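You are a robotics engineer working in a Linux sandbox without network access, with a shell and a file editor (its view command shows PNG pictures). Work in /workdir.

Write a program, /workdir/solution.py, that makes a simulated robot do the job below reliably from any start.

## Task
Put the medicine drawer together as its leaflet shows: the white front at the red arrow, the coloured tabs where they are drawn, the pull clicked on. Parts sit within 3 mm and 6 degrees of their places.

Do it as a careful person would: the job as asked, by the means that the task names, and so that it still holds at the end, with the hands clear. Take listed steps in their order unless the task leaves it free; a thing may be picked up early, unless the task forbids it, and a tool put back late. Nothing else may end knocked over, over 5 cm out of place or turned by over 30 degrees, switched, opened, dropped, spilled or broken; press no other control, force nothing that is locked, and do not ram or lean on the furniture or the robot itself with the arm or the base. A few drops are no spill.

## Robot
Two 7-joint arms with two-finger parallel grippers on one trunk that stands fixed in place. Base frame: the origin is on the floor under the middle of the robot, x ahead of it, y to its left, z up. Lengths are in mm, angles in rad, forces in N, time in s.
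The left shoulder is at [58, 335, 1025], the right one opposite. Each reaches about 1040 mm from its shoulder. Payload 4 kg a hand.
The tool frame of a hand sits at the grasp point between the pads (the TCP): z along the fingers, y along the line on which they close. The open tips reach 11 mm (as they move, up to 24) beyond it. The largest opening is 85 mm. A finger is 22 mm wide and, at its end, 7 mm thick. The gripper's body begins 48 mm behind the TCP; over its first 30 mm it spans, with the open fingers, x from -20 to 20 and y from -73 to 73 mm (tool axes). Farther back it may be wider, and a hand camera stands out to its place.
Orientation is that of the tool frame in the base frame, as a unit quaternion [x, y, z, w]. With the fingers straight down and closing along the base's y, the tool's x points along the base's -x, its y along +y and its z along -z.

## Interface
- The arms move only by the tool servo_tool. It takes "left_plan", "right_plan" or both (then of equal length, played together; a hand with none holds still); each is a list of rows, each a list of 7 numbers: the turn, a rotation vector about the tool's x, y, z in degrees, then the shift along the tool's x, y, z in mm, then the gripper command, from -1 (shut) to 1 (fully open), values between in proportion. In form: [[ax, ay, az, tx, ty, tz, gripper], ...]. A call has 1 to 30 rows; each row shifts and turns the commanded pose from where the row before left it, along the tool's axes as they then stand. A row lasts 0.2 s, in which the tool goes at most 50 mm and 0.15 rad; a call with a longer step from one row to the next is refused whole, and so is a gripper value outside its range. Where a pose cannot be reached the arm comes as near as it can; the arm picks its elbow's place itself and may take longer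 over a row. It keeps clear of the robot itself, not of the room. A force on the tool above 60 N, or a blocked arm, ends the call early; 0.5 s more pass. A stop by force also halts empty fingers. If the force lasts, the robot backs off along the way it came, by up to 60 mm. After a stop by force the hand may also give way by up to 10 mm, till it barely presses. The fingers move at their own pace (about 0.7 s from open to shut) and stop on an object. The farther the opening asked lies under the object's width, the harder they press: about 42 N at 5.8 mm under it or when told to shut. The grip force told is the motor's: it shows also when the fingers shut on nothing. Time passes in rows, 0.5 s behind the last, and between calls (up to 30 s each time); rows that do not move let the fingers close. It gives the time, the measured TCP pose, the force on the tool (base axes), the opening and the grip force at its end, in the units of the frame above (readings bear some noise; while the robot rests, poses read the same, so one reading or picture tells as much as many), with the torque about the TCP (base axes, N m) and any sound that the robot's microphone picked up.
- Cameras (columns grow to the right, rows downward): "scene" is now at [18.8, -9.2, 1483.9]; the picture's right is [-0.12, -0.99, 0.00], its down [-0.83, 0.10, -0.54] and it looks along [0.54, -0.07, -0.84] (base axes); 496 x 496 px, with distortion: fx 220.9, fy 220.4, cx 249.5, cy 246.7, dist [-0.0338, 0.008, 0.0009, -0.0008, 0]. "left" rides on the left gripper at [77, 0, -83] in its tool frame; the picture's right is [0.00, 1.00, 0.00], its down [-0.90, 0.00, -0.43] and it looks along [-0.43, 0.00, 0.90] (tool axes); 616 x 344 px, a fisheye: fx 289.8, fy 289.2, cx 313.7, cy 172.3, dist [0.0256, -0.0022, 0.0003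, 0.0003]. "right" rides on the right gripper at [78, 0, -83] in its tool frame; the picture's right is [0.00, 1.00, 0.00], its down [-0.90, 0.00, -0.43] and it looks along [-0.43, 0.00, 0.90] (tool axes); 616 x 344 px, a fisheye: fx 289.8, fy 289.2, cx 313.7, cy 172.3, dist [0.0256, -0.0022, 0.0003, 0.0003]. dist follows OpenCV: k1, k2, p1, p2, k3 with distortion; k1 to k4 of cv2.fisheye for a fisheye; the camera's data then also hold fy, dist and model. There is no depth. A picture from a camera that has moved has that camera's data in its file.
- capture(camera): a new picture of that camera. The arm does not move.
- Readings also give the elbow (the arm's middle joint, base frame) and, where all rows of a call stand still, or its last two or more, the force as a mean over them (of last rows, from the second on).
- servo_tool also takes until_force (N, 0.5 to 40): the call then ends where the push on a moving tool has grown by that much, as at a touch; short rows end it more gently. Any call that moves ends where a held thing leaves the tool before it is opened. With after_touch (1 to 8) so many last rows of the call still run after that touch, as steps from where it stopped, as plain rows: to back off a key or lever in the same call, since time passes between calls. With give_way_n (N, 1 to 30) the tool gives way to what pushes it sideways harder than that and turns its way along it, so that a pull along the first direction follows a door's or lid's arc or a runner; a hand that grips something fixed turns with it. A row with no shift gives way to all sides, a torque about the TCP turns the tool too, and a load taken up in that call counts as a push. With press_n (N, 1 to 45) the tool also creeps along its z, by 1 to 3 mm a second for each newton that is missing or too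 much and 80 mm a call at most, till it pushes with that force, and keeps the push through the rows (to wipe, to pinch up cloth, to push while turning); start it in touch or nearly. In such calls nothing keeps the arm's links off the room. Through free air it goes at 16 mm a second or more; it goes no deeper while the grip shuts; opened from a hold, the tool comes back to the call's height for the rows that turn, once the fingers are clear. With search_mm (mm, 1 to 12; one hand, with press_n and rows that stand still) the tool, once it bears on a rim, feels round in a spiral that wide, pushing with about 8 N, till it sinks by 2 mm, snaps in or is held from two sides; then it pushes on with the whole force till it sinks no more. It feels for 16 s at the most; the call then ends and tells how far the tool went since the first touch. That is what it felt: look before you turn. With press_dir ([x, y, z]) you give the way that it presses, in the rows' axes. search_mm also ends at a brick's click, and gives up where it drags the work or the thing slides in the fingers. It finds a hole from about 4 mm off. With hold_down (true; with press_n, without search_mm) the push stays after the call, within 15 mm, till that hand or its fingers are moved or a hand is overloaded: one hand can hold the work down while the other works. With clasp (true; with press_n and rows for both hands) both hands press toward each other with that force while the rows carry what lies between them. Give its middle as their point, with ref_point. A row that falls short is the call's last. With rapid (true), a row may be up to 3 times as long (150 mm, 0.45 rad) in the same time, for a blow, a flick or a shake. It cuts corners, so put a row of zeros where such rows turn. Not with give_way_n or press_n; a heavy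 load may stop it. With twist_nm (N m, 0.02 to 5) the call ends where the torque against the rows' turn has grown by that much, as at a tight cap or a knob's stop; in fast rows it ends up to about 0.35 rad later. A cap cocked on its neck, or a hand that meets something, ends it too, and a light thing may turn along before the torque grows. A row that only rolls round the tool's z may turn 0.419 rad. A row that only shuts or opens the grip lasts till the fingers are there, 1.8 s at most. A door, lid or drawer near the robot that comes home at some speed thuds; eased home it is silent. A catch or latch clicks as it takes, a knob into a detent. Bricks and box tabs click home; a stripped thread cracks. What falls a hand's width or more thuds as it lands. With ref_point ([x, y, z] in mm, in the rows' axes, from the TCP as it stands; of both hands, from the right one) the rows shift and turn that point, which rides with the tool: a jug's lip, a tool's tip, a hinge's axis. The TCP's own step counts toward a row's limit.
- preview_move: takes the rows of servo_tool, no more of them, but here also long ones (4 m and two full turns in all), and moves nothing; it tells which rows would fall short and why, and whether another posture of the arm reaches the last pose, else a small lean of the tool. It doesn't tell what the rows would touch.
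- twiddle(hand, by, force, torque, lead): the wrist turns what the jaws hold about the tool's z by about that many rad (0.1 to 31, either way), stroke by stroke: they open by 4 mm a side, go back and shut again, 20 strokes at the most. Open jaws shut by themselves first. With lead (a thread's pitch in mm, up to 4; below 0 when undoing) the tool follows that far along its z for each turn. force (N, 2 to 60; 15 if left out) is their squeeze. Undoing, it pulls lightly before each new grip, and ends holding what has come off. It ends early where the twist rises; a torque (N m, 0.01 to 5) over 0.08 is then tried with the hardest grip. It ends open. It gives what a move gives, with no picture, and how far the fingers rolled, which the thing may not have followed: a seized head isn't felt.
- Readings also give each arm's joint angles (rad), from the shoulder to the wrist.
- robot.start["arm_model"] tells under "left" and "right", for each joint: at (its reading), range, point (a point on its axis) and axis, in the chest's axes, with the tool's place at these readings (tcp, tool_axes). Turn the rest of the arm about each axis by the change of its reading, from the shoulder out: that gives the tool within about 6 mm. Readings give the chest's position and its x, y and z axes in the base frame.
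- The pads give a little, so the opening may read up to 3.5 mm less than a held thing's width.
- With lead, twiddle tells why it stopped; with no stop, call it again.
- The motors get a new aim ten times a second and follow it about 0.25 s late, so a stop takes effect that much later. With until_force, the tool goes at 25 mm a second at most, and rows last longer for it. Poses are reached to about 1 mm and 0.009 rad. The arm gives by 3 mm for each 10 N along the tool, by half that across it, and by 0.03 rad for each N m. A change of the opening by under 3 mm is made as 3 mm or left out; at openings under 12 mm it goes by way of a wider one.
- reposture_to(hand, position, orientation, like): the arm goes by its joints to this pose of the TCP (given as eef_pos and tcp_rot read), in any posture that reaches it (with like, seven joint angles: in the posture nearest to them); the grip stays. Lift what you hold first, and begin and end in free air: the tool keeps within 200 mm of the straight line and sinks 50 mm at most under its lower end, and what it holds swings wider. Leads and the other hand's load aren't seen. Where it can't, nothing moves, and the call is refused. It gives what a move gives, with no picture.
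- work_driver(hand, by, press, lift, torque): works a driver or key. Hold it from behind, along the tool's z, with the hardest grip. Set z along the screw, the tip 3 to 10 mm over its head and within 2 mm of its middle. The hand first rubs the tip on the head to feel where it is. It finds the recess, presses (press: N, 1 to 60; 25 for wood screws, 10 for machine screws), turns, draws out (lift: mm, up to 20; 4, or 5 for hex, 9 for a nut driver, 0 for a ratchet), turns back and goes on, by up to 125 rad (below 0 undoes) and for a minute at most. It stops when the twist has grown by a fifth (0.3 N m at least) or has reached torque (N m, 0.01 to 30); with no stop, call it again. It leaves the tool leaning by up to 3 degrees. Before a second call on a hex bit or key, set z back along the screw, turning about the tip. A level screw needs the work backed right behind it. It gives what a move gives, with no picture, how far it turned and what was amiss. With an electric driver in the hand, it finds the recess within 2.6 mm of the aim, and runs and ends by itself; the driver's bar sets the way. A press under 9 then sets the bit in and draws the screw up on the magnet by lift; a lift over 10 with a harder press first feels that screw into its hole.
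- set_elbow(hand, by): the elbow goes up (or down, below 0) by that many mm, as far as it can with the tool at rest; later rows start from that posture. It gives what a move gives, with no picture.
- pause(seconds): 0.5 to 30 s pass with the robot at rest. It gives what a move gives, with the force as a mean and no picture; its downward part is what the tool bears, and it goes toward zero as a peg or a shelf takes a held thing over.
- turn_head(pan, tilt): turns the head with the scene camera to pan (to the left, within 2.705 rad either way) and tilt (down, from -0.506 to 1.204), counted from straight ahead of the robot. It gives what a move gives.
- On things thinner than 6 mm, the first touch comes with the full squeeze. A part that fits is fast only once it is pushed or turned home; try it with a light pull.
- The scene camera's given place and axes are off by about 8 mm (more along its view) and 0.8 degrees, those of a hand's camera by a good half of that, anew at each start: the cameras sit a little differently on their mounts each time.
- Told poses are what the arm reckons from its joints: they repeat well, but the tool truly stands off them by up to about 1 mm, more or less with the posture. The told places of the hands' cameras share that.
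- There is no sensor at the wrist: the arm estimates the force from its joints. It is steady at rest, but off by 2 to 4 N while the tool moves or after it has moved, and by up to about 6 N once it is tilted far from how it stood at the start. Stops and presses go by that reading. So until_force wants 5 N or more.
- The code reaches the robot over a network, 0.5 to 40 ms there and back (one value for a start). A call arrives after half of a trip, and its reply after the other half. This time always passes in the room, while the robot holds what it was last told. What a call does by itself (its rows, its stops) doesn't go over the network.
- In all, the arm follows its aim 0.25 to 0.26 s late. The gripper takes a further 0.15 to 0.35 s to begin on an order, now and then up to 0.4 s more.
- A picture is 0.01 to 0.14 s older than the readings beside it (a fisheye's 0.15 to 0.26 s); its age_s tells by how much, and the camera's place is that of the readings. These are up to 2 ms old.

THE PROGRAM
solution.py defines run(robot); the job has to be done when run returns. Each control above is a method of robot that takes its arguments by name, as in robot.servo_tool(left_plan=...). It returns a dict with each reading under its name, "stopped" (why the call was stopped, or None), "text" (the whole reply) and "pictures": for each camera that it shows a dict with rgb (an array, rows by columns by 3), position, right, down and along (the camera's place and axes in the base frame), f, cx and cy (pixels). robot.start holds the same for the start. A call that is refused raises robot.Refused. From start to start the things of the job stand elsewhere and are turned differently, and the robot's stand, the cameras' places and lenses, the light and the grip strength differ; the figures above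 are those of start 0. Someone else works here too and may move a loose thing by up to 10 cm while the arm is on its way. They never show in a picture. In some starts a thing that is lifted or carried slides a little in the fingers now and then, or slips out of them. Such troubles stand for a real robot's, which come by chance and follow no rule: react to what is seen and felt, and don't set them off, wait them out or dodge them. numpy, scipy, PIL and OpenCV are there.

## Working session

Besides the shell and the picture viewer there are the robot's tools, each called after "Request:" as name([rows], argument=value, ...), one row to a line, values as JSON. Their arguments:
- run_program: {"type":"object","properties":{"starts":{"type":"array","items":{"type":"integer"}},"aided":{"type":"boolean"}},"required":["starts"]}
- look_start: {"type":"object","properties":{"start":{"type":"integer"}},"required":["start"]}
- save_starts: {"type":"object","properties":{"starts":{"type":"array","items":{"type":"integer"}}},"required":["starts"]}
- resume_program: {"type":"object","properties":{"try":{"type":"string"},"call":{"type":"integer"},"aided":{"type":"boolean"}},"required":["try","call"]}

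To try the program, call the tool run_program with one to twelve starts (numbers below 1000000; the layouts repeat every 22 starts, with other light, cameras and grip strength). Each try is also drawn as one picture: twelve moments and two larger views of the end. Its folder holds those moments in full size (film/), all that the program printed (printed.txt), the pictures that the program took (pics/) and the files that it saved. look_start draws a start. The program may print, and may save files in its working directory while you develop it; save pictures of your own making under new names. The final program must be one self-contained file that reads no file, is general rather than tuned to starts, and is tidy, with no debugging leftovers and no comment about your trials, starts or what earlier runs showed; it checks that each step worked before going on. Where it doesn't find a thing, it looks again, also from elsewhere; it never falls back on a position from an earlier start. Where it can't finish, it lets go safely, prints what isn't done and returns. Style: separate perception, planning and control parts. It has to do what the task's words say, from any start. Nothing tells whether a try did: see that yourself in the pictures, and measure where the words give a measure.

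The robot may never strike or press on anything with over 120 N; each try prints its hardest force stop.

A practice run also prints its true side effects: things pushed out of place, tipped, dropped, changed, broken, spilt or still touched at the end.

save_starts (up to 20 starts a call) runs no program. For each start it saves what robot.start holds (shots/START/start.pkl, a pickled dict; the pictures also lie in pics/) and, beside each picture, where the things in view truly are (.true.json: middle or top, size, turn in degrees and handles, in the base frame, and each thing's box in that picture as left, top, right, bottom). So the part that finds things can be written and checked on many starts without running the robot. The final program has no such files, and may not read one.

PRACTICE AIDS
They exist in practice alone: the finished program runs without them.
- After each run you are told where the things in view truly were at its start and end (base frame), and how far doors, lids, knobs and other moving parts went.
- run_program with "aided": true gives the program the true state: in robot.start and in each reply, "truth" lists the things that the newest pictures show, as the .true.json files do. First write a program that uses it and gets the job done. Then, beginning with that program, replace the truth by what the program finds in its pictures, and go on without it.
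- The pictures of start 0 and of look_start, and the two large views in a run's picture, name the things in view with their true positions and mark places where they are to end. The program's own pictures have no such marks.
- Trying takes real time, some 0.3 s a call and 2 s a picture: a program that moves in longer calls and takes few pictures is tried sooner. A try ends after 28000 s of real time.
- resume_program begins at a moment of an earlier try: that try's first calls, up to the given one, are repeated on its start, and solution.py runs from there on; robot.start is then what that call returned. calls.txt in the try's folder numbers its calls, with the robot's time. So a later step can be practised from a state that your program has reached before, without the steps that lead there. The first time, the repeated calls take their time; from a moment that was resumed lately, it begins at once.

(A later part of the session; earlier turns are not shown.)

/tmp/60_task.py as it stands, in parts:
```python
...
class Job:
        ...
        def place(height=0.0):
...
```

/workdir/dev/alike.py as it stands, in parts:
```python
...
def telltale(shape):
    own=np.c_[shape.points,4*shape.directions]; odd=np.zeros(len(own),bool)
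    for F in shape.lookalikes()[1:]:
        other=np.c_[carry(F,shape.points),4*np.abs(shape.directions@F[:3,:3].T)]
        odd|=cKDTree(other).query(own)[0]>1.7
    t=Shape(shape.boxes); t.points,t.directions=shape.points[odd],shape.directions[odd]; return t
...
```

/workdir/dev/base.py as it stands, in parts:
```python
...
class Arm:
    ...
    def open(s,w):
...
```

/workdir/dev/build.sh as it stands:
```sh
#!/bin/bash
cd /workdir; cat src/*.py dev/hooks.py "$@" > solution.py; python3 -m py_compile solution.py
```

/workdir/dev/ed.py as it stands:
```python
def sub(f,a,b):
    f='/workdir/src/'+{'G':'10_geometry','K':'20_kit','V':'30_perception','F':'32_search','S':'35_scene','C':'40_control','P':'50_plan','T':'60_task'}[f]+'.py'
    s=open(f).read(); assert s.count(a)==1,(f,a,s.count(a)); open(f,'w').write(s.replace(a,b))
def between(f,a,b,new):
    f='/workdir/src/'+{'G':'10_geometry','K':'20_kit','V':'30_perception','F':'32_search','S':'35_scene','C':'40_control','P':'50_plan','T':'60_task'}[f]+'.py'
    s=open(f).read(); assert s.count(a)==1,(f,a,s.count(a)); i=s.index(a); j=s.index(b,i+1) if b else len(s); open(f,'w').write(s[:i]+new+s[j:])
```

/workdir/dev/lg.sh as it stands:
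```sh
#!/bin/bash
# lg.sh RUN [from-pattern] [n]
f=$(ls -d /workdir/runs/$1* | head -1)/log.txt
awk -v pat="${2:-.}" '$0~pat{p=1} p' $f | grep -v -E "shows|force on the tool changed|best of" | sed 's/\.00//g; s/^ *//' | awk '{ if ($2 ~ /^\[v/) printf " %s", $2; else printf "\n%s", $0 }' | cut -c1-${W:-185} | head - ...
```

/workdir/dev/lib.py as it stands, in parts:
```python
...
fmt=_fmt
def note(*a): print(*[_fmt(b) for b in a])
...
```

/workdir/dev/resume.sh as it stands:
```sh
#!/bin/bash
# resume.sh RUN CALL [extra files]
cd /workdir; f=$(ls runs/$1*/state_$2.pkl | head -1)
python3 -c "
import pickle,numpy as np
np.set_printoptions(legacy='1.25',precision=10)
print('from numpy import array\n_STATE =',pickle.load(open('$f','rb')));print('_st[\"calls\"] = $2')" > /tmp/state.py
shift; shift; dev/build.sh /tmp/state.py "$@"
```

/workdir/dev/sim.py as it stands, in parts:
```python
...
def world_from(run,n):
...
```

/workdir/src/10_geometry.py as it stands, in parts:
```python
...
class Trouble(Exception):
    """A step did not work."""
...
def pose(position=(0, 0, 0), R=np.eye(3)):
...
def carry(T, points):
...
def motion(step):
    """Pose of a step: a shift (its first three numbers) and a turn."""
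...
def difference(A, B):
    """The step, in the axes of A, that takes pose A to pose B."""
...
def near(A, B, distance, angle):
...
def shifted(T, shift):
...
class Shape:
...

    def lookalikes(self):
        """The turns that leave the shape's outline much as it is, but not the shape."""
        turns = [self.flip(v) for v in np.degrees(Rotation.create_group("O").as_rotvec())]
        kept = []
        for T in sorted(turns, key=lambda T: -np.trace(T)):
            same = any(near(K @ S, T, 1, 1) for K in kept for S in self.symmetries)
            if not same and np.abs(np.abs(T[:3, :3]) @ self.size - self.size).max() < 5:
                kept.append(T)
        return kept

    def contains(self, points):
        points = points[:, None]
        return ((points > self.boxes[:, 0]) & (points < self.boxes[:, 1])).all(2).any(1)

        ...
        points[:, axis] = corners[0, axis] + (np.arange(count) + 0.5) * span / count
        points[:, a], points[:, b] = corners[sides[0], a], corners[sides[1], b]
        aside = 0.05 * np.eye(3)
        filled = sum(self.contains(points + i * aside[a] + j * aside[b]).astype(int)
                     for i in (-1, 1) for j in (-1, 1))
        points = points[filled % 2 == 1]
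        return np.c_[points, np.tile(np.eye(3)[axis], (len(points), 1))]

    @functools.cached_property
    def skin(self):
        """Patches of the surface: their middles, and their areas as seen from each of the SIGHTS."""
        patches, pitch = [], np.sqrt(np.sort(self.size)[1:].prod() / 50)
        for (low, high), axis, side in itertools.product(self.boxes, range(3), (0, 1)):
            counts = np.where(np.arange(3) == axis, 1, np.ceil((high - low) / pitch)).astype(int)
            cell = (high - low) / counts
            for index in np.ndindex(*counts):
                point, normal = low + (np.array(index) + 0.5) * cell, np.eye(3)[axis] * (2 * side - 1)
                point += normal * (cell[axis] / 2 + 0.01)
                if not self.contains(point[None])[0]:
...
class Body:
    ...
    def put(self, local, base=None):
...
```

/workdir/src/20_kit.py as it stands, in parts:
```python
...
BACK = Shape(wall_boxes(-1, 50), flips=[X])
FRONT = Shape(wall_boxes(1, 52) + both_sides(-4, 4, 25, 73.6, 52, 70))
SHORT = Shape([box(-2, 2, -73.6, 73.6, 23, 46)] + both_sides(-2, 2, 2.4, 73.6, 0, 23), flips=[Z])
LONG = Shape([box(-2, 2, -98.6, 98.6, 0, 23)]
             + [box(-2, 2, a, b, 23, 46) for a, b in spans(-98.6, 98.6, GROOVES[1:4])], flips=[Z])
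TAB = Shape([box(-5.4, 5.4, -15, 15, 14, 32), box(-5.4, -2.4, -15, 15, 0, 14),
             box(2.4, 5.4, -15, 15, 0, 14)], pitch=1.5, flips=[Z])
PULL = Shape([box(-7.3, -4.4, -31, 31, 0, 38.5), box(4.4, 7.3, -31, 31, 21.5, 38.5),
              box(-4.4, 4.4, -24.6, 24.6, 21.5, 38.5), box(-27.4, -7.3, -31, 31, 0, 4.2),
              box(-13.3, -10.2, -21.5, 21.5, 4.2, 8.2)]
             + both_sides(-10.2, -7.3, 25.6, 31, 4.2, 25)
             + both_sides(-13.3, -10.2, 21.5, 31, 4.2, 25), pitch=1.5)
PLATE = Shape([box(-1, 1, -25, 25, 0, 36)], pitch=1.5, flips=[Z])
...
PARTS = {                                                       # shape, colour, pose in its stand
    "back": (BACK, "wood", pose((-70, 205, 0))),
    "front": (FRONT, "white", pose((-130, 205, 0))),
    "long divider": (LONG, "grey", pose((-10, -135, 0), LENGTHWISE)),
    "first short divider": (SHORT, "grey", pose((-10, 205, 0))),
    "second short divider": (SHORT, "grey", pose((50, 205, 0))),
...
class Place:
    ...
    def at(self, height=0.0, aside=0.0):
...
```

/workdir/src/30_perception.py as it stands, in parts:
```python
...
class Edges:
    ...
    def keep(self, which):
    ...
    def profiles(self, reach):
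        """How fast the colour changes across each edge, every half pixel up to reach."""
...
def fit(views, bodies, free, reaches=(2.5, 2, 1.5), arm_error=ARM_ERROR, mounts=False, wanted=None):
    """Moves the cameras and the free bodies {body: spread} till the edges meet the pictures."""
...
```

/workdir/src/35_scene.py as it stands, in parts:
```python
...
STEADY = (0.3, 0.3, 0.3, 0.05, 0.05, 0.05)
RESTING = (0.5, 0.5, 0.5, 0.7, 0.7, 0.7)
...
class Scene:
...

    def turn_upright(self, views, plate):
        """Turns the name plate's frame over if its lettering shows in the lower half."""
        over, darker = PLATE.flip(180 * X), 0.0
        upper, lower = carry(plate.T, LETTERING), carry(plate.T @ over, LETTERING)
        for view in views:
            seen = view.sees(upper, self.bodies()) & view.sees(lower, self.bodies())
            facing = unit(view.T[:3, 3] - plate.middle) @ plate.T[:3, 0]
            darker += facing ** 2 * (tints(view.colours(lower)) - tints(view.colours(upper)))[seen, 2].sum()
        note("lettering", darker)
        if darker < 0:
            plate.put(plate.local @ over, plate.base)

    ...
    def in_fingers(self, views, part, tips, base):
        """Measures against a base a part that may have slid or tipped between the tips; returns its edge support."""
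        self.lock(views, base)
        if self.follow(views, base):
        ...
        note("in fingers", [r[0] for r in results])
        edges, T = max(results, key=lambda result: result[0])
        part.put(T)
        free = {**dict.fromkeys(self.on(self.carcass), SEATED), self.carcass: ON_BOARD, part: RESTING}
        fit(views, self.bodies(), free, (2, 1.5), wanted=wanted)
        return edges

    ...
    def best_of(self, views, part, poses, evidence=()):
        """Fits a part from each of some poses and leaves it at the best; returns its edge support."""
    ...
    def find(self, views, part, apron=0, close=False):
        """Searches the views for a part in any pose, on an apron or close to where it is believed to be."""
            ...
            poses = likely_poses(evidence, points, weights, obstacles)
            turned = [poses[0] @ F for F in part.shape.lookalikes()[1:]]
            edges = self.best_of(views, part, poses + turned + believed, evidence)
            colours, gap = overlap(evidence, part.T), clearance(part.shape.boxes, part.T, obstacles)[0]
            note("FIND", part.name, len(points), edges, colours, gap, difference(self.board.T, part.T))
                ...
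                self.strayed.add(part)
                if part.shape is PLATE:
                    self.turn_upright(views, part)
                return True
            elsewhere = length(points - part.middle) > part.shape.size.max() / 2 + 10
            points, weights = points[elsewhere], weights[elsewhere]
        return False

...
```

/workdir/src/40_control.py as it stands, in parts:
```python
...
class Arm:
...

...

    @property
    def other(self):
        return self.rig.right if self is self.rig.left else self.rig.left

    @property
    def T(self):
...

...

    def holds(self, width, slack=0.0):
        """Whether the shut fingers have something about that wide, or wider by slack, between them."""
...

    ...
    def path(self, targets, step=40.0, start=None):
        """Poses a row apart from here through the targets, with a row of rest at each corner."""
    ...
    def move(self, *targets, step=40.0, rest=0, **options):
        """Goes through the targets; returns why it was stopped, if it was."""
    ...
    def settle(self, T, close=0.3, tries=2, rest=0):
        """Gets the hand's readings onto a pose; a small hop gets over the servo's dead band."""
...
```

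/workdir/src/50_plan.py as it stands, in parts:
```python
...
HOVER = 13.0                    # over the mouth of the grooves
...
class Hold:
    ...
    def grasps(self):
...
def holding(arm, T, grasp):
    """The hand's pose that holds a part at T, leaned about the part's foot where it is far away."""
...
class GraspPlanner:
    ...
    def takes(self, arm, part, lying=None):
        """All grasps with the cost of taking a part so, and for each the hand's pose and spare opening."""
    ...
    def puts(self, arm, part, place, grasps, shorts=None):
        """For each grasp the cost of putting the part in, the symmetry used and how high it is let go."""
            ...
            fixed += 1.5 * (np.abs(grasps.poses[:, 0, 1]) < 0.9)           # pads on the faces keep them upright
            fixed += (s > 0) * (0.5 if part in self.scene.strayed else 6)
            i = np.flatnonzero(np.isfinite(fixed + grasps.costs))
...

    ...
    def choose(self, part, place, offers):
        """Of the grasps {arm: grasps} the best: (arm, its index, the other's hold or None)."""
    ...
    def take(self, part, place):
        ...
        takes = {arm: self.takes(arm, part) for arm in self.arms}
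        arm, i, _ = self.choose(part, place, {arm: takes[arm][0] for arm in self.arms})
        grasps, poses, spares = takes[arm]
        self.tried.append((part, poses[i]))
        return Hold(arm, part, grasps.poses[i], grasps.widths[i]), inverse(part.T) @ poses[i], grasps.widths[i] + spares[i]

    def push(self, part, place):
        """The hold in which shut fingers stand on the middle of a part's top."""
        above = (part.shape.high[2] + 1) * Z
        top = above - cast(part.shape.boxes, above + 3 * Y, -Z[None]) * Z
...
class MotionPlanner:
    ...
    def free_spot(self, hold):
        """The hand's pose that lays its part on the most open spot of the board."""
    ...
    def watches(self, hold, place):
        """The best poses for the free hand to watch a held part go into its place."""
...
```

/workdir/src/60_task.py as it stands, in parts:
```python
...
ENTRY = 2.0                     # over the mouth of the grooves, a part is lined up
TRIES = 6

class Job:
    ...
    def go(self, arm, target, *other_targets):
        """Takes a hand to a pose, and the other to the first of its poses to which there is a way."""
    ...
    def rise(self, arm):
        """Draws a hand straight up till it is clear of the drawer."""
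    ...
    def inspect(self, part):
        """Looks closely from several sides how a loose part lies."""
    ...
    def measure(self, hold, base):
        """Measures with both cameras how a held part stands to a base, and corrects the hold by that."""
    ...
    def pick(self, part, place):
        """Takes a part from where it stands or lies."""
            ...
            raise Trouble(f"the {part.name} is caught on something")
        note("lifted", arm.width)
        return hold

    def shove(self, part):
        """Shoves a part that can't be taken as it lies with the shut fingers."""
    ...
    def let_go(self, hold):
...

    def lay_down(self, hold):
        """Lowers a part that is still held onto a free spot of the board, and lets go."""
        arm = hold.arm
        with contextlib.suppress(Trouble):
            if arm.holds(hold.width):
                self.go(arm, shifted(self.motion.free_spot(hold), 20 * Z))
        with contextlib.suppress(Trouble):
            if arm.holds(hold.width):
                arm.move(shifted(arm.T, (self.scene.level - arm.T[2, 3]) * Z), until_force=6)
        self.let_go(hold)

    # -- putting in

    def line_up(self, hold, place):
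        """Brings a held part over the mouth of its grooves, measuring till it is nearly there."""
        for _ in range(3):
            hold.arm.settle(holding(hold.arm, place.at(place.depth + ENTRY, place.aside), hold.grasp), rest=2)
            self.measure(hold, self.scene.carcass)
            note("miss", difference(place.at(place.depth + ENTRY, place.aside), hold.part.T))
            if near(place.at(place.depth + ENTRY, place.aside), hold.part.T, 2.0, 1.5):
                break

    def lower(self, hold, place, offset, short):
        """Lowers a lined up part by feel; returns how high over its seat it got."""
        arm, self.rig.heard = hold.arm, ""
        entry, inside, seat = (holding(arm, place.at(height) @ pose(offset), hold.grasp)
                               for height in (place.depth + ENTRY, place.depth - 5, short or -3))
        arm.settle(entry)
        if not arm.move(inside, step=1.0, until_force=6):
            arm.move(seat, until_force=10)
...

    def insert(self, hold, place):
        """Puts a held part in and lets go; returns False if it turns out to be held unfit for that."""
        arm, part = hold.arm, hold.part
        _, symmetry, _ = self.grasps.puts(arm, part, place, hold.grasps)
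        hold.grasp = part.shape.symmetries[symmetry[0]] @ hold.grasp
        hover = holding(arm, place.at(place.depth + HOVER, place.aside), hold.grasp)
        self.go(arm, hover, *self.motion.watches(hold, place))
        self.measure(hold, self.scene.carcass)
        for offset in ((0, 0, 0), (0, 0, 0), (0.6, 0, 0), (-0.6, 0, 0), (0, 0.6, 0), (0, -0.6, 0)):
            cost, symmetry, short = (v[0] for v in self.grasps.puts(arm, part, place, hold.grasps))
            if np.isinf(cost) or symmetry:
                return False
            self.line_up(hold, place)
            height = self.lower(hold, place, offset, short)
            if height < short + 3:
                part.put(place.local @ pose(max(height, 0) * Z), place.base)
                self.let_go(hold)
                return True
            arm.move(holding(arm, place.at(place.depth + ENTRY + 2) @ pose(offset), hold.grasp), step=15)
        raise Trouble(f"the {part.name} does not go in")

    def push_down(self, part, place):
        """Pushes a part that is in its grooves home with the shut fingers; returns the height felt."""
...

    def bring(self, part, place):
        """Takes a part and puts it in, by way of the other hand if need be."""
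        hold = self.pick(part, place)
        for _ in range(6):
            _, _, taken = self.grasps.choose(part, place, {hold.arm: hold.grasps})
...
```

```bash
cd /workdir && cat dev/hooks.py dev/sim.py dev/shove_t.py dev/crops.py dev/v.py
```

```text
# ---- dev hooks
import pickle as _pk, traceback as _tb
np.set_printoptions(precision=2, suppress=True, linewidth=220, legacy='1.25')
_st = {'n': 0, 'rig': None, 'calls': 0}
def _fmt(a):
    if isinstance(a, (float, np.floating)): return '%.2f' % a
    if isinstance(a, (list, tuple)): return '[' + ' '.join(_fmt(b) for b in a) + ']'
    if isinstance(a, np.ndarray): return _fmt([float(b) for b in a.ravel()]) if a.ndim else '%.2f' % a
    return str(a)[:int(300)]
def note(*a):
    with open('log.txt', 'a') as f: print('%6.1f' % (_st['rig'].readings['clock'] if _st['rig'] else 0), *[_fmt(b) for b in a], file=f)
def overlay(view, bodies, s=2):
    im = np.clip((view.rgb[..., ::-1] / 255) ** 0.85 * 255, 0, 255).astype(np.uint8)
    im = cv2.resize(im, None, fx=s, fy=s, interpolation=cv2.INTER_CUBIC)
    for e in visible_edges(view, bodies):
        e.match(2); px, _ = e.locate()
        for p, o, w in zip((px + 0.5) * s - 0.5, e.offsets, e.weights):
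            cv2.circle(im, (int(p[0] * 8), int(p[1] * 8)), 5, (255, 0, 255) if abs(o) < 0.8 and w > 0.2 else (0, 0, 255), -1, cv2.LINE_AA, 3)
    return im
def show(tag, views, bodies):
    _st['n'] += 1
    rec = dict(views=[{k: (v.astype(np.uint8) if k == 'rgb' else v) for k, v in w.__dict__.items() if k != 'smooth'} for w in views], bodies={b.name: b.T for b in bodies if b.name != 'fixture'})
    _pk.dump(rec, open('v%03d_%s.pkl' % (_st['n'], tag), 'wb')); note('  [v%03d_%s]' % (_st['n'], tag))
_init = Rig.__init__
def _init2(self, robot):
    if _STATE: robot.start.setdefault('arm_model', _STATE['arm_model'])
    _init(self, robot); _st['rig'] = self
Rig.__init__ = _init2
_call = Rig.call
def _call2(self, name, **k):
    r = _call(self, name, **k); _st['calls'] += 1
    odd = [l for l in r['text'].split('\n') if l.strip() != 'taken' and not any(l.startswith(p) for p in ('clock', 'left_', 'right_', 'chest', 'head', 'pictures', 'left joints', 'right joints', 'capture taken'))]
    if odd: note('    >', name, ' | '.join(odd))
    return r
Rig.call = _call2
_run = run
def run(robot):
    try: _run(robot)
    except Exception: open('log.txt','a').write(_tb.format_exc()[-1200:]); print(_tb.format_exc()[-200:])
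_STATE = None
def describe(h):
    g=h.grasp; return '%s w%.1f tip%s z%s x%s'%(h.arm.name[0],h.width,_fmt(carry(g,tip_reach(h.width)*Z).round(0)),_fmt(g[:3,2]),_fmt(g[:3,0].round(1)))
def checkpoint(job):
    S = job.scene; B = [S.board, S.carcass, *S.parts.values()]
    rec = dict(bodies={b.name: (b.local.tolist(), b.base.name if b.base else None) if not b.base or b.base in B else (b.T.tolist(), None) for b in B}, missing=[b.name for b in S.missing], done=[b.name for b in job.done], drawn=job.drawn, strayed=[b.name for b in S.strayed], mounts=[a.mount.tolist() for a in job.rig.arms], openings=[a.opening for a in job.rig.arms], arm_model=job.rig.readings['arm_model'])
    _pk.dump(rec, open('state_%d.pkl' % _st['calls'], 'wb')); note('checkpoint at call', _st['calls'])
def restore(job):
    if _STATE is None: return False
    job.set_up(np.array(_STATE['bodies']['board'][0])); S = job.scene
    B = {b.name: b for b in [S.board, S.carcass, *S.parts.values()]}
    for n, (l, b) in _STATE['bodies'].items(): B[n].put(np.array(l), B.get(b))
    if not S.carcass.base: S.carcass.put_at(S.carcass.T, S.board)
    S.missing.update(B[n] for n in _STATE['missing']); S.strayed.update(B[n] for n in _STATE['strayed'])
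    job.done.update(B[n] for n in _STATE.get('done', [n for n in S.parts if B[n].base not in (None, S.board)])); job.drawn = _STATE.get('drawn')
    for a, m, o in zip(job.rig.arms, _STATE['mounts'], _STATE['openings']): a.mount[:] = m; a.opening = o
    return True
# a fake rig for offline planner tests
from lib import *
class FakeRobot:
    def __init__(s): s.start=pickle.load(open('/workdir/shots/0/start.pkl','rb'))
def setarm(arm,T,w=None):
    arm.rig.readings[arm.name+'_eef_pos']=T[:3,3]; arm.rig.readings[arm.name+'_tcp_rot']=Rotation.from_matrix(T[:3,:3]).as_quat()
    if w is not None: arm.rig.readings[arm.name+'_width']=w; arm.opening=w
def world(b):
    rig=Rig(FakeRobot()); S=Scene(pose((690,b,751))); P=S.parts; C=S.carcass
    for a in rig.arms: setarm(a,parked(a))
    pl={'back':Place(C,pose((100,0,5)),50),'front':Place(C,pose((-100,0,5)),50),'long divider':Place(C,pose((0,0,5),LENGTHWISE),50),
     'first short divider':Place(C,pose((50,0,5)),50),'second short divider':Place(C,pose((0,0,5)),50),'third short divider':Place(C,pose((-50,0,5)),50),
     'red tab':Place(P['third short divider'],pose((0,36,32)),14),'yellow tab':Place(P['second short divider'],pose((0,-36,32)),14),'blue tab':Place(P['first short divider'],pose((0,36,32)),14),
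     'pull':Place(P['front'],pose((0,0,30.6)),18,clicks=True),'name plate':Place(P['pull'],pose((-8.75,0,4.2)),21,-4)}
    return rig,S,pl
def desc(h):
    g=h.grasp; return '%s w%.1f tip%s z%s x%s'%(h.arm.name[0],h.width,fmt(carry(g,tip_reach(h.width)*Z).round(0)),fmt(g[:3,2]),fmt(g[:3,0].round(1)))
def world_from(run,n):
    views,B=vload(run,n); rig,S,pl=world(20)
    S.board.put(B["board"].T); S.carcass.put_at(B["carcass"].T,S.board)
    for k,p in S.parts.items():
        if k in B: p.put_at(B[k].T,S.board)
        else: S.missing.add(p)
    for a,(bx,T) in zip(rig.arms,views[-1].hands):
        setarm(a,T@pose(-Z),2*(bx[0][0][1]+1.5))
    return rig,S,pl,views
from cover import *
import lib
lib.note=lambda *a: print('      ',*[fmt(b) for b in a[2:]]) if a[0]=='SHOVE' else 0
def test(tag,S,G,part):
    t=time.time(); print(tag,lie(S,part))
    try: ShovePlanner(S,G).shove(part)
    except Trouble as e: print('      ',e)
    T.append(time.time()-t)
T=[]
if sys.argv[1]=='real':
    for run,n,name in (('025_start28',5,'back'),('025_start29',13,'long divider'),('024_start15',5,'back')):
        rig,S,pl,views=world_from(run,n); part=S.parts[name]; S.missing.add(part); S.find(views,part,1,close=True); S.rest(views,part)
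        test(run,S,GraspPlanner(S,rig.arms),part)
else:
  for name,k,s,rig,S,G,part,p in cases(sys.argv[1],(sys.argv+[''])[2]):
    if 'tab' not in name and not any(np.isfinite(G.takes(a,part)[0].costs).any() for a in rig.arms): test('%s %d'%(name[:7],k),S,G,part)
print('max time',max(T))
# crops.py out.png RUN part n n n ... : raw crops round a part (add 'o' as last arg for overlay)
from lib import *
ov=sys.argv[-1]=='o'; ims=[]
for n in sys.argv[4:len(sys.argv)-ov]:
    views,B=vload(sys.argv[2],int(n)); part=[b for k,b in B.items() if sys.argv[3] in k][0]
    for v in views:
        px=v.project(part.corners); c=(px.min(0)+px.max(0))/2; r=max((px.max(0)-px.min(0)).max()/2*1.1,30); s=160/r
        im=overlay(v,list(B.values()) if ov else [],s); M=np.float32([[1,0,160-c[0]*s],[0,1,160-c[1]*s]])
        im=cv2.warpAffine(im,M,(320,320)); cv2.putText(im,n,(3,14),0,0.5,(0,255,255),1); ims.append(im)
while len(ims)%4: ims.append(ims[0]*0)
cv2.imwrite(sys.argv[1],np.vstack([np.hstack(ims[i:i+4]) for i in range(0,len(ims),4)]))
# usage: v.py out.png run pkl-prefix[:viewidx[:x0,y0,x1,y1[:scale[:raw]]]] ...
from lib import *
out=sys.argv[1]; run_=glob.glob('/workdir/runs/'+sys.argv[2]+'*')[0]
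ims=[]
for a in sys.argv[3:]:
    p=a.split(':')
    views,bodies=load(glob.glob(run_+'/v%03d*'%int(p[0]))[0])
    idx=range(len(views)) if len(p)<2 or p[1]=='' else [int(p[1])]
    for i in idx:
        s=float(p[3]) if len(p)>3 and p[3] else (2 if len(p)<3 else 4)
        im=overlay(views[i],[] if len(p)>4 else list(bodies.values()),s)
        if len(p)>2 and p[2]:
            x0,y0,x1,y1=[int(int(v)*s) for v in p[2].split(',')]; im=im[y0:y1,x0:x1]
        ims.append(im)
W=1300; rows=[];cur=[];w=0
for im in ims:
    if cur and w+im.shape[1]>W: rows.append(cur);cur=[];w=0
    cur.append(im);w+=im.shape[1]
rows.append(cur)
W=max(sum(i.shape[1] for i in r) for r in rows)
o=[]
for r in rows:
    h=max(i.shape[0] for i in r); c=np.zeros((h,W,3),np.uint8);x=0
    for i in r: c[:i.shape[0],x:x+i.shape[1]]=i;x+=i.shape[1]
    o.append(c)
cv2.imwrite(out,np.vstack(o))
```

```bash
cd /workdir && cp -r src old/src_ctx6 && grep -h -E "PICK|HANDOVER" runs/025_start22/log.txt runs/025_start26/log.txt | cut -c1-170; W=170 dev/lg.sh 025_start26 "DROP" 40
```

```text
  34.8 PICK back l w8.0 tip[0.00 38.00 40.00] z[0.00 -0.71 -0.71] x[0.00 -0.70 0.70] 22.00
  70.4 PICK front r w8.0 tip[0.00 1.00 30.00] z[0.00 0.26 -0.97] x[0.00 1.00 0.30] 22.00
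 101.3 PICK long divider l w4.0 tip[0.00 0.00 25.00] z[0.00 -0.26 -0.97] x[0.00 -1.00 0.30] 22.00
 131.9 PICK first short divider r w4.0 tip[0.00 -22.00 29.00] z[0.00 0.50 -0.87] x[0.00 0.90 0.50] 22.00
 169.7 PICK second short divider l w4.0 tip[0.00 25.00 25.00] z[0.00 -0.26 -0.97] x[0.00 -1.00 0.30] 22.00
 198.9 PICK third short divider l w4.0 tip[0.00 -33.00 29.00] z[0.00 -0.50 -0.87] x[0.00 -0.90 0.50] 22.00
 228.8 PICK red tab r w10.8 tip[0.00 2.00 22.00] z[0.00 0.26 -0.97] x[0.00 1.00 0.30] 22.00
 257.8 PICK yellow tab r w10.8 tip[0.00 2.00 22.00] z[0.00 0.26 -0.97] x[0.00 1.00 0.30] 22.00
 286.3 PICK blue tab r w10.8 tip[0.00 -5.00 9.00] z[0.00 0.50 -0.87] x[0.00 0.90 0.50] 22.00
 314.9 PICK pull l w14.6 tip[0.00 -2.00 29.00] z[0.00 -0.26 -0.97] x[0.00 -1.00 0.30] 22.00
 361.6 PICK name plate r w2.0 tip[0.00 0.00 30.00] z[0.00 -0.00 -1.00] x[0.00 1.00 -0.00] 22.00
  44.1 PICK back l w8.0 tip[0.00 38.00 40.00] z[0.00 -0.71 -0.71] x[0.00 -0.70 0.70] 22.00
  77.8 PICK front r w8.0 tip[0.00 1.00 30.00] z[0.00 0.26 -0.97] x[0.00 1.00 0.30] 22.00
 108.3 PICK long divider l w4.0 tip[0.00 0.00 25.00] z[0.00 -0.26 -0.97] x[0.00 -1.00 0.30] 22.00
 138.5 PICK first short divider r w4.0 tip[0.00 -22.00 29.00] z[0.00 0.50 -0.87] x[0.00 0.90 0.50] 22.00
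 168.6 PICK second short divider l w4.0 tip[0.00 -33.00 29.00] z[0.00 -0.50 -0.87] x[0.00 -0.90 0.50] 22.00
 196.5 PICK third short divider l w4.0 tip[0.00 -33.00 29.00] z[0.00 -0.50 -0.87] x[0.00 -0.90 0.50] 22.00
 228.3 PICK red tab r w10.8 tip[0.00 2.00 22.00] z[0.00 0.26 -0.97] x[0.00 1.00 0.30] 22.00
 257.1 PICK yellow tab r w10.8 tip[0.00 2.00 22.00] z[0.00 0.26 -0.97] x[0.00 1.00 0.30] 22.00
 285.4 PICK blue tab r w10.8 tip[0.00 -5.00 9.00] z[0.00 0.50 -0.87] x[0.00 0.90 0.50] 22.00
 324.2 PICK pull l w14.6 tip[0.00 -2.00 29.00] z[0.00 -0.26 -0.97] x[0.00 -1.00 0.30] 22.00
 381.6 PICK pull l w14.6 tip[0.00 4.00 33.00] z[0.00 -0.26 -0.97] x[0.00 -1.00 0.30] 22.00
 452.5 PICK name plate r w2.0 tip[0.00 0.00 30.00] z[0.00 -0.00 -1.00] x[0.00 1.00 -0.00] 22.00

345.1 DROP at [[561.10 -136.20 890.20] [472.90 -353.10 1014.30]]
345.1 TROUBLE the part slipped out of the fingers
347.4 checkpoint at call 221 [v041_search]
355.6 FIND pull 1140 0.56 0.92 0.55 [-134.90 -216.24 0.17 -4.78 9.95 42.36] [v042_close]
381.6 FIND pull 968 0.49 0.96 0.18 [-133.92 -216.44 1.97 -4.11 9.46 42.41]
381.6 rest 10.08 [-2.80]
381.6 plans [1.97 2.09]
381.6 PICK pull l w14.6 tip[0 4 33] z[0 -0.26 -0.97] x[0 -1 0.30] 22
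392.8 short of [0.64 1.91 -2.88 -0.36 0.16 0.14] [v043_pick]
397.2 reached [-0.40 0.09 0.01 -0.08 0.10 0.02] [-1.70 -1.70 0]
398.8 gripped 14.70 14.60 [0.10 -1.30 -2.40] [0.52 -0.28 -0.22 0.28 -0.02 -0.25]
400.2 plans [0.85]
406.9 in fingers [0.47 0.15 0.14 0.25 0.27 0.12 0.14 0.20 0.46 0.33 0.22 0.13 0.21 0.24 0.13 0.14 0.21 0.29 0.22 0.29 0.47 0.27 0.23 0.26 0.20]
406.9 measure [0.53 0.47] [0.21 -0.96 0.92 -0.83 -1.06 0.05] base [0.75 0.80] [v044_held]
423.2 in fingers [0.49 0.12 0.16 0.31 0.30 0.14 0.13 0.44 0.50 0.30 0.20 0.14 0.22 0.23 0.15 0.15 0.20 0.29 0.21 0.27 0.50 0.26 0.23 0.29 0.29]
423.2 measure [0.52 0.47] [0.21 -0.12 -0.08 0.22 -0.21 0.63] base [0.77 0.80] [v045_held]
423.2 miss [0.12 0.46 0.46 0.19 -0.26 0.72]
444.4 press 15 [-4.10 1.70 14.70] [591.90 29.40 841.10]
446.6 press 25 [-7.50 4 24.90] [592 29.10 841]
448.7     > servo_tool heard: snap
448.7 press 35 [-9.60 6.90 34.70] [592.40 29.50 839.80]
448.7 lowered [1.24 -1.20 -0.17 -0.72 -0.12 -0.11] [-9.60 6.90 34.70]
452.5 in place [0.42]
452.5 SEATED pull True [-0.22 -0.08 0.32 -0.41 -0.21 -0.18] [v046_done]
452.5 checkpoint at call 258
452.5 plans [6.64 5.44]
452.5 PICK name plate r w2.0 tip[0 0 30] z[0 -0 -1] x[0 1 -0] 22 [v047_pick]
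463.2 reached [0.13 0.01 -0.21 0.03 0.16 -0.09] [-1.20 0.80 2.10]
464.7 gripped 2.40 2 [-1.30 0.30 0.80] [0.43 -0.10 -0.11 0.03 -0.33 0.23]
466.1 plans [4.34]
472.3 in fingers [0.74]
472.3 measure [0.56 0.92] [1.46 0.14 -0.31 0.20 -0.01 -0.03] base [0.69 0.70] [v048_held]
476.9 in fingers [0.75]
476.9 measure [0.63 0.93] [0.08 0.12 -0.38 0.04 0.02 -0.29] base [0.68 0.68] [v049_held]
476.9 miss [-0.04 0.47 -0.95 -0.16 0.23 -0.01]
483.5 lowered [0.30 0.04 8.39 -0.08 -0.34 -0.01] [-0.80 0.30 0.10]
486.0 in place [0.78 0.86 0.80]
486.0 SEATED name plate True [-0.23 -0.62 3.91 -0.07 -0.72 -0.01] [v050_done]
486.0 PUSH l w0.0 tip[0 0 36] z[0 0 -1] x[-0 -1 0]
```

```bash
cd /workdir && cat dev/lib.py dev/cover.py; ls runs | tr '\n' ' '
```

```text
import sys, glob, pickle, os, time
sys.path.insert(0,'/workdir')
_files=sorted(glob.glob('/workdir/src/*.py'))
for _f in _files+['/workdir/dev/hooks.py']:
    exec(compile(open(_f).read(),_f,'exec'))
_old={'near short divider':'first short divider','middle short divider':'second short divider','far short divider':'third short divider'}
def load(path):
    rec=pickle.load(open(path,'rb'))
    views=[]
    for d in rec['views']:
        v=View.__new__(View); v.__dict__.update(d); v.rgb=v.rgb.astype(np.float32); v.smooth=cv2.GaussianBlur(v.rgb,(0,0),0.7); views.append(v)
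    shapes={'board':(BOARD,'green'),'carcass':(CARCASS,'wood'),'stands':(STANDS,'brown'),**PARTS}
    bodies={}
    for n,T in rec['bodies'].items():
        n=_old.get(n,n)
        if n in shapes: bodies[n]=Body(n,shapes[n][0],T,colour=shapes[n][1])
    if 'stands' not in bodies: bodies['stands']=Body('stands',STANDS,bodies['board'].T,colour='brown')
    return views,bodies
def vload(run,n): return load(glob.glob('/workdir/runs/%s*/v%03d*'%(run,n))[0])
fmt=_fmt
def note(*a): print(*[_fmt(b) for b in a])
def show(*a): pass
# offline: how many of the fallen poses have a plan. usage: cover.py SEED [name-filter] 
from sim import *
import sys
note=lambda *a:0
import lib; lib.note=note
def cases(seed,only=''):
    falls=pickle.load(open('/workdir/dev/falls%s.pkl'%seed,'rb'))
    for k in range(24):
        rig,S,pl=world((20,70,-30,-80)[k%4]); G=GraspPlanner(S,rig.arms)
        for name,p in pl.items():
            part=S.parts[name]
            if only in name:
                part.put(falls[name][0][k],S.board); S.strayed.add(part); G.tried.clear()
                yield name,k,falls[name][1][k],rig,S,G,part,p
            part.put(p.local,p.base)
def lie(S,part):
    T=inverse(S.board.T)@part.T
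    return 'mid%s n%s l%s'%(fmt(carry(T,part.shape.middle).round()).replace('.00',''),fmt(T[:3,0].round(1)).replace('0 ',' '),fmt(T[:3,1].round(1)).replace('0 ',' '))
if __name__=='__main__':
    res={}
    for name,k,s,rig,S,G,part,p in cases(sys.argv[1],(sys.argv+[''])[2]):
        n=sum(np.isfinite(G.takes(a,part)[0].costs).sum() for a in rig.arms)
        res.setdefault(name,[]).append((k,n,lie(S,part)))
    for name,r in res.items():
        print(name,'none: %d/18 near, %d/6 far'%(sum(n==0 for k,n,_ in r if k<18),sum(n==0 for k,n,_ in r if k>=18)))
        for k,n,l in r:
            if n==0: print('    ',k,l)
002_start1 003_start0 004_start0 005_start0 006_start0 007_start17 007_start4 007_start6 007_start9 008_start0 009_start0 010_start0 011_start0 012_start1 013_start0 014_start1 015_start0 016_start2 016_start3 016_start5 016_start6 016_start7 016_start8 017_start3 018_start0 019_start0 020_start3 020_start7 021_start0 021_start1 021_start3 021_start4 021_start5 021_start6 022_start0 023_start11 023_start14 023_start15 023_start17 023_start19 023_start2 023_start4 023_start7 023_start8 023_start9 024_start0 024_start1 024_start10 024_start15 024_start17 024_start3 024_start5 024_start6 025_start22 025_start23 025_start24 025_start25 025_start26 025_start27 025_start28 025_start29 025_start30 025_start31 026_start28 
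```

```bash
cd /workdir/dev && cat > /tmp/e1.py <<'EOF'
import sys; sys.path.insert(0,'/workdir/dev')
from ed import *
# --- look-alikes
sub('G','''    def lookalikes(self):
        """The turns that leave the shape's outline much as it is, but not the shape."""''','''    @functools.cached_property
    def lookalikes(self):
        """No turn, and the turns that leave the shape's outline much as it is, but not the shape."""''')
sub('G','''    def contains(self, points):''','''    def telltales(self, points, directions):
        """Which of some edge samples a lookalike does not have."""
        found = np.zeros(len(points), bool)
        for F in self.lookalikes[1:]:
            others = cKDTree(np.c_[carry(F, self.points), 4 * np.abs(self.directions @ F[:3, :3].T)])
            found |= others.query(np.c_[points, 4 * directions])[0] > 1.7
        return found

    def contains(self, points):''')
sub('F','shape.lookalikes()','shape.lookalikes')
sub('S','''    def turn_upright(self, views, plate):''','''    def turn_by_notches(self, views, part, margin=0.0):
        """Turns a part's frame to a lookalike whose notches and grooves show better, by a margin, than its own."""
        bodies, first, results = self.bodies(part) + [part], part.local, []
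        for F in part.shape.lookalikes:
            part.put(first @ F, part.base)
            fit(views, bodies, {part: RESTING}, (2, 1.5), STEADY, wanted=[part])
            score = -margin * len(results[:1])
            for edges in (Edges(view, part, bodies) for view in views):
                edges.keep(part.shape.telltales(edges.points, edges.directions))
                if len(edges.points):
                    score += (np.minimum(edges.profiles(1)[1].max(1) / 12, 1) - 0.5).sum()
            results.append((score, part.local))
        note("notches", [r[0] for r in results])
        part.put(max(results, key=lambda result: result[0])[1], part.base)

    def turn_upright(self, views, plate):''')
sub('S','''            turned = [poses[0] @ F for F in part.shape.lookalikes()[1:]]
            edges = self.best_of(views, part, poses + turned + believed, evidence)
''','''            self.best_of(views, part, poses + believed, evidence)
            edges = self.best_of(views, part, part.T @ np.array(part.shape.lookalikes), evidence)
''')
sub('S','''                if part.shape is PLATE:
                    self.turn_upright(views, part)
''','''                if part.shape is PLATE:
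                    self.turn_upright(views, part)
                elif part.shape is not PULL:
                    self.turn_by_notches(views, part)
''')
sub('S','''        edges, T = max(results, key=lambda result: result[0])
        part.put(T)
''','''        edges, T = max(results, key=lambda result: result[0])
        part.put(T)
        if part in self.strayed and part.shape not in (PULL, PLATE):
            self.turn_by_notches(views, part, 18)
''')
EOF
python3 /tmp/e1.py; cat > /tmp/a2.py <<'EOF'
import sys; sys.path.insert(0,'/workdir/dev')
from sim import *
import lib
lib.note=lambda *a: print('      ',*[fmt(b) for b in a]) if a[0] in('notches','FIND') else 0
for k,s in (('back',BACK),('front',FRONT),('short',SHORT),('long',LONG),('tab',TAB),('pull',PULL),('plate',PLATE)):
    print(k,len(s.lookalikes),s.telltales(s.points,s.directions).sum(),len(s.points))
for d in sorted(glob.glob('/workdir/runs/024*')):
    name=None; strayed=set()
    for l in open(d+'/log.txt'):
        for k in PARTS:
            if 'PICK '+k in l: name=k
            if 'FIND '+k in l: name=k; strayed.add(k)
        if '[v' in l and '_close' in l and name:
            n=int(l.split('[v')[1][:3])
            rig,S,pl,views=world_from(os.path.basename(d),n); p=S.parts[name]; S.missing.add(p)
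            print(os.path.basename(d),n,name,flush=True); t=time.time()
            ok=S.find(views,p,1,close=True); print('   ',ok,time.time()-t)
EOF
cd /workdir/dev && timeout 550 python3 /tmp/a2.py 2>&1 | cut -c1-120 | grep -v FIND | awk '{printf "%s%s", $0, (/True|False/||/^[a-z]/)?"\n":" "}' | sed 's/  */ /g; s/\.[0-9]*//g'
```

```text
back 2 88 408
front 4 206 484
short 2 42 356
long 2 128 508
tab 4 128 308
pull 8 896 896
plate 2 0 232
024_start0 27 second short divider notches [25 6] True 3
024_start0 47 blue tab False 0
024_start0 49 blue tab notches [55 27 25 42] True 5
024_start0 61 blue tab notches [93 18 31 -2] True 5
024_start0 64 blue tab notches [44 33 38 33] True 5
024_start0 76 name plate True 3
024_start1 13 long divider notches [52 -12] True 3
024_start1 20 first short divider notches [13 3] True 3
024_start1 23 second short divider notches [5 -7] True 3
024_start1 26 second short divider notches [18 19] True 3
024_start1 29 second short divider notches [15 15] True 3
024_start1 37 third short divider notches [11 15] True 3
024_start1 38 third short divider notches [11 14] True 3
024_start1 39 first short divider False 0
024_start1 40 third short divider notches [10 14] True 3
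024_start1 41 first short divider False 0
024_start1 44 third short divider notches [9 9] True 3
024_start1 50 third short divider notches [7 9] True 3
024_start1 52 first short divider notches [16 12] True 3
024_start1 68 blue tab notches [6 3 14 12] True 4
024_start1 75 pull False 0
024_start1 84 pull True 6
024_start1 92 name plate True 2
024_start1 95 name plate True 3
024_start1 99 name plate True 3
024_start10 5 back notches [3 -68] True 5
024_start10 18 front notches [199 -5 -59 105] True 5
024_start10 34 long divider notches [116 -14] True 4
024_start10 48 long divider notches [111 -14] True 4
024_start10 63 long divider notches [-13 101] True 8
024_start10 65 long divider notches [92 -21] True 4
024_start10 75 long divider notches [103 -69] True 4
024_start15 5 back notches [77 3] True 5
024_start15 6 back notches [75 2] True 4
024_start15 7 back notches [76 2] True 5
024_start15 8 back notches [78 2] True 5
024_start15 9 back notches [76 2] True 4
024_start17 5 back notches [86 6] True 5
024_start17 14 front notches [189 23 -17 98] True 5
024_start17 19 front notches [126 -50 -99 63] True 5
024_start17 27 long divider notches [105 -15] True 4
024_start17 42 third short divider notches [33 4] True 4
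024_start17 45 third short divider notches [53 -17] True 3
024_start17 48 third short divider notches [50 -24] True 3
024_start17 51 third short divider notches [23 -2] True 3
024_start17 63 yellow tab notches [44 39 35 37] True 4
024_start17 73 blue tab False 0
024_start3 13 long divider notches [122 -15] True 5
024_start3 20 first short divider notches [40 -14] True 4
024_start3 35 third short divider notches [42 -18] True 4
024_start3 46 third short divider notches [36 -5] True 3
024_start3 59 yellow tab notches [63 -4 40 -17] True 5
024_start3 64 blue tab notches [13 -10 -6 -29] True 5
024_start3 65 yellow tab notches [51 11 48 0] True 5
024_start3 66 yellow tab notches [59 42 10 -6] True 5
024_start3 67 yellow tab notches [54 48 11 2] True 5
024_start5 13 long divider notches [124 23] True 4
024_start5 24 second short divider notches [42 -15] True 4
024_start5 45 blue tab notches [53 9 18 -21] True 5
024_start5 46 blue tab notches [60 19 3 -32] True 5
024_start5 47 blue tab notches [63 5 10 -37] True 5
024_start5 48 blue tab notches [54 2 1 -37] True 5
024_start5 49 blue tab notches [55 1 4 -39] True 5
024_start6 5 back notches [25 11] True 3
024_start6 8 back notches [32 -27] True 4
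024_start6 19 long divider notches [104 -72] True 5
024_start6 30 long divider notches [121 -9] True 4
024_start6 33 long divider notches [115 1] True 5
024_start6 50 long divider notches [-43 -55] True 4
024_start6 53 long divider notches [-42 -41] True 4
```

```bash
cd /workdir/dev && cat > /tmp/e2.py <<'EOF'
import sys; sys.path.insert(0,'/workdir/dev')
from ed import *
sub('T','TRIES = 6','TRIES = 10')
between('T','    def line_up(self','    def lower(self','''    def line_up(self, hold, place):
        """Brings a held part over the mouth of its grooves; returns how high to let it go, or None if held unfit."""
        arm, part = hold.arm, hold.part
        for _ in range(4):
            self.measure(hold, self.scene.carcass)
            entry = place.at(place.depth + ENTRY, place.aside)
            cost, symmetry, short = (v[0] for v in self.grasps.puts(arm, part, place, hold.grasps))
            note("miss", difference(entry, part.T), cost)
            if np.isinf(cost) or symmetry or not near(entry, part.T, 60, 25):
                return None
            if near(entry, part.T, 2.0, 1.5):
                break
            arm.settle(holding(arm, entry, hold.grasp), rest=2)
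        return short

''')
between('T','    def insert(self','    def push_down(self','''    def insert(self, hold, place):
        """Puts a held part in and lets go; returns False if it turns out to be held unfit for that."""
        arm, part = hold.arm, hold.part
        _, symmetry, _ = self.grasps.puts(arm, part, place, hold.grasps)
        hold.grasp = part.shape.symmetries[symmetry[0]] @ hold.grasp
        hover = place.depth + (2 if part in self.scene.strayed else 1) * HOVER
        self.go(arm, holding(arm, place.at(hover, place.aside), hold.grasp), *self.motion.watches(hold, place))
        for offset in ((0, 0, 0), (0, 0, 0), (0.6, 0, 0), (-0.6, 0, 0), (0, 0.6, 0), (0, -0.6, 0)):
            short = self.line_up(hold, place)
            if short is None:
                self.rise(arm)
                return False
            height = self.lower(hold, place, offset, short)
            if height < short + 3:
                part.put(place.local @ pose(max(height, 0) * Z), place.base)
                self.let_go(hold)
                return True
            arm.move(holding(arm, place.at(place.depth + 2 * HOVER) @ pose(offset), hold.grasp), step=15, rest=2)
        raise Trouble(f"the {part.name} does not go in")

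''')
sub('T','''        arm = hold.arm
        with contextlib.suppress(Trouble):
            if arm.holds(hold.width):
                self.go(''','''        arm = hold.arm
        with contextlib.suppress(Trouble):
            if arm.holds(hold.width):
                self.rise(arm)
                self.go(''')
between('T','    def bring(self','        for _ in range(6):','''    def take_up(self, part, place):
        """Takes a part; one that no hand can take as it lies is first shoved to where one can."""
        for _ in range(3):
            try:
                return self.pick(part, place)
            except NoGrasp:
                self.shove(part)
                self.inspect(part)
        return self.pick(part, place)

    def bring(self, part, place):
        """Takes a part and puts it in, by way of the other hand if need be."""
        hold = self.take_up(part, place)
''')
sub('T','''        note("lifted", arm.width)
''','''        note("lifted", arm.width)
        if not arm.holds(hold.width):
            raise Trouble(f"the {part.name} does not sit well in the fingers")
''')
sub('P','''        arm, i, _ = self.choose(part, place, {arm: takes[arm][0] for arm in self.arms})
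''','''        try:
            arm, i, _ = self.choose(part, place, {arm: takes[arm][0] for arm in self.arms})
        except NoGrasp:             # then it is at least taken out, to be laid down elsewhere
            arm = min(self.arms, key=lambda arm: takes[arm][0].costs.min())
            i = takes[arm][0].costs.argmin()
            if np.isinf(takes[arm][0].costs[i]):
                raise
''')
sub('P','''            fixed += (s > 0) *''','''            fixed += np.maximum(np.abs(carry(grasps.poses, 20 * Z)[:, 1]) - 40, 0) / 12      # held by an end it swivels
            fixed += (s > 0) *''')
EOF
python3 /tmp/e2.py; cd /workdir; ls runs/025_start28/ runs/025_start29 | tr '\n' ' '; dev/resume.sh 025_start28 34
```

```text
runs/025_start28/: calls.txt film film.png log.txt pics printed.txt solution.py state_22.pkl state_34.pkl state_40.pkl state_46.pkl state_52.pkl v001_survey.pkl v002_leaflet.pkl v003_pick.pkl v004_search.pkl v005_close.pkl v006_close.pkl v007_close.pkl v008_close.pkl v009_close.pkl  runs/025_start29: calls.txt film film.png log.txt pics printed.txt solution.py state_35.pkl state_55.pkl state_65.pkl state_77.pkl state_83.pkl state_89.pkl state_95.pkl v001_survey.pkl v002_leaflet.pkl v003_pick.pkl v004_held.pkl v005_held.pkl v006_done.pkl v007_pick.pkl v008_held.pkl v009_held.pkl v010_done.pkl v011_pick.pkl v012_search.pkl v013_close.pkl v014_close.pkl v015_close.pkl v016_close.pkl v017_close.pkl 
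```

```bash
cd /workdir/dev && cat > /tmp/e3.py <<'EOF'
import sys; sys.path.insert(0,'/workdir/dev')
from ed import *
sub('C','''    def holds(self, width, slack=0.0):''','''    @property
    def is_loaded(self):
        return self.opening == 0 and self.width > 1.0

    def holds(self, width, slack=0.0):''')
between('T','    def lay_down(self','    # -- putting in','''    def lay_down(self, hold):
        """Lowers a part that is still held onto a free spot of the board, and lets go."""
        arm, hold.width = hold.arm, max(hold.width, hold.arm.width)
        with contextlib.suppress(Trouble):
            if arm.is_loaded:
                self.rise(arm)
                self.go(arm, shifted(self.motion.free_spot(hold), 20 * Z))
        with contextlib.suppress(Trouble):
            if arm.is_loaded:
                arm.move(shifted(arm.T, (self.scene.level - arm.T[2, 3]) * Z), until_force=6)
        self.let_go(hold)

''')
EOF
python3 /tmp/e3.py; cd /workdir; grep -h "gripped" runs/024*/log.txt | awk '$3<1.9' | head; dev/resume.sh 025_start28 34
```

```text
1000.5 gripped 0.00 14.60 [-0.50 -0.40 -0.70] [-0.70 -0.01 -0.88 -0.14 -0.03 -0.16]
1019.8 gripped 0.00 14.60 [-1.50 1.10 0.00] [0.28 -0.19 0.43 0.02 -0.13 0.10]
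1050.7 gripped 0.00 14.60 [0.40 0.70 1.80] [-0.72 -0.23 0.14 -0.14 0.15 -0.08]
 903.1 gripped 0.00 46.00 [1.50 -1.70 4.80] [0.79 1.99 -4.48 -0.03 0.40 0.23]
```

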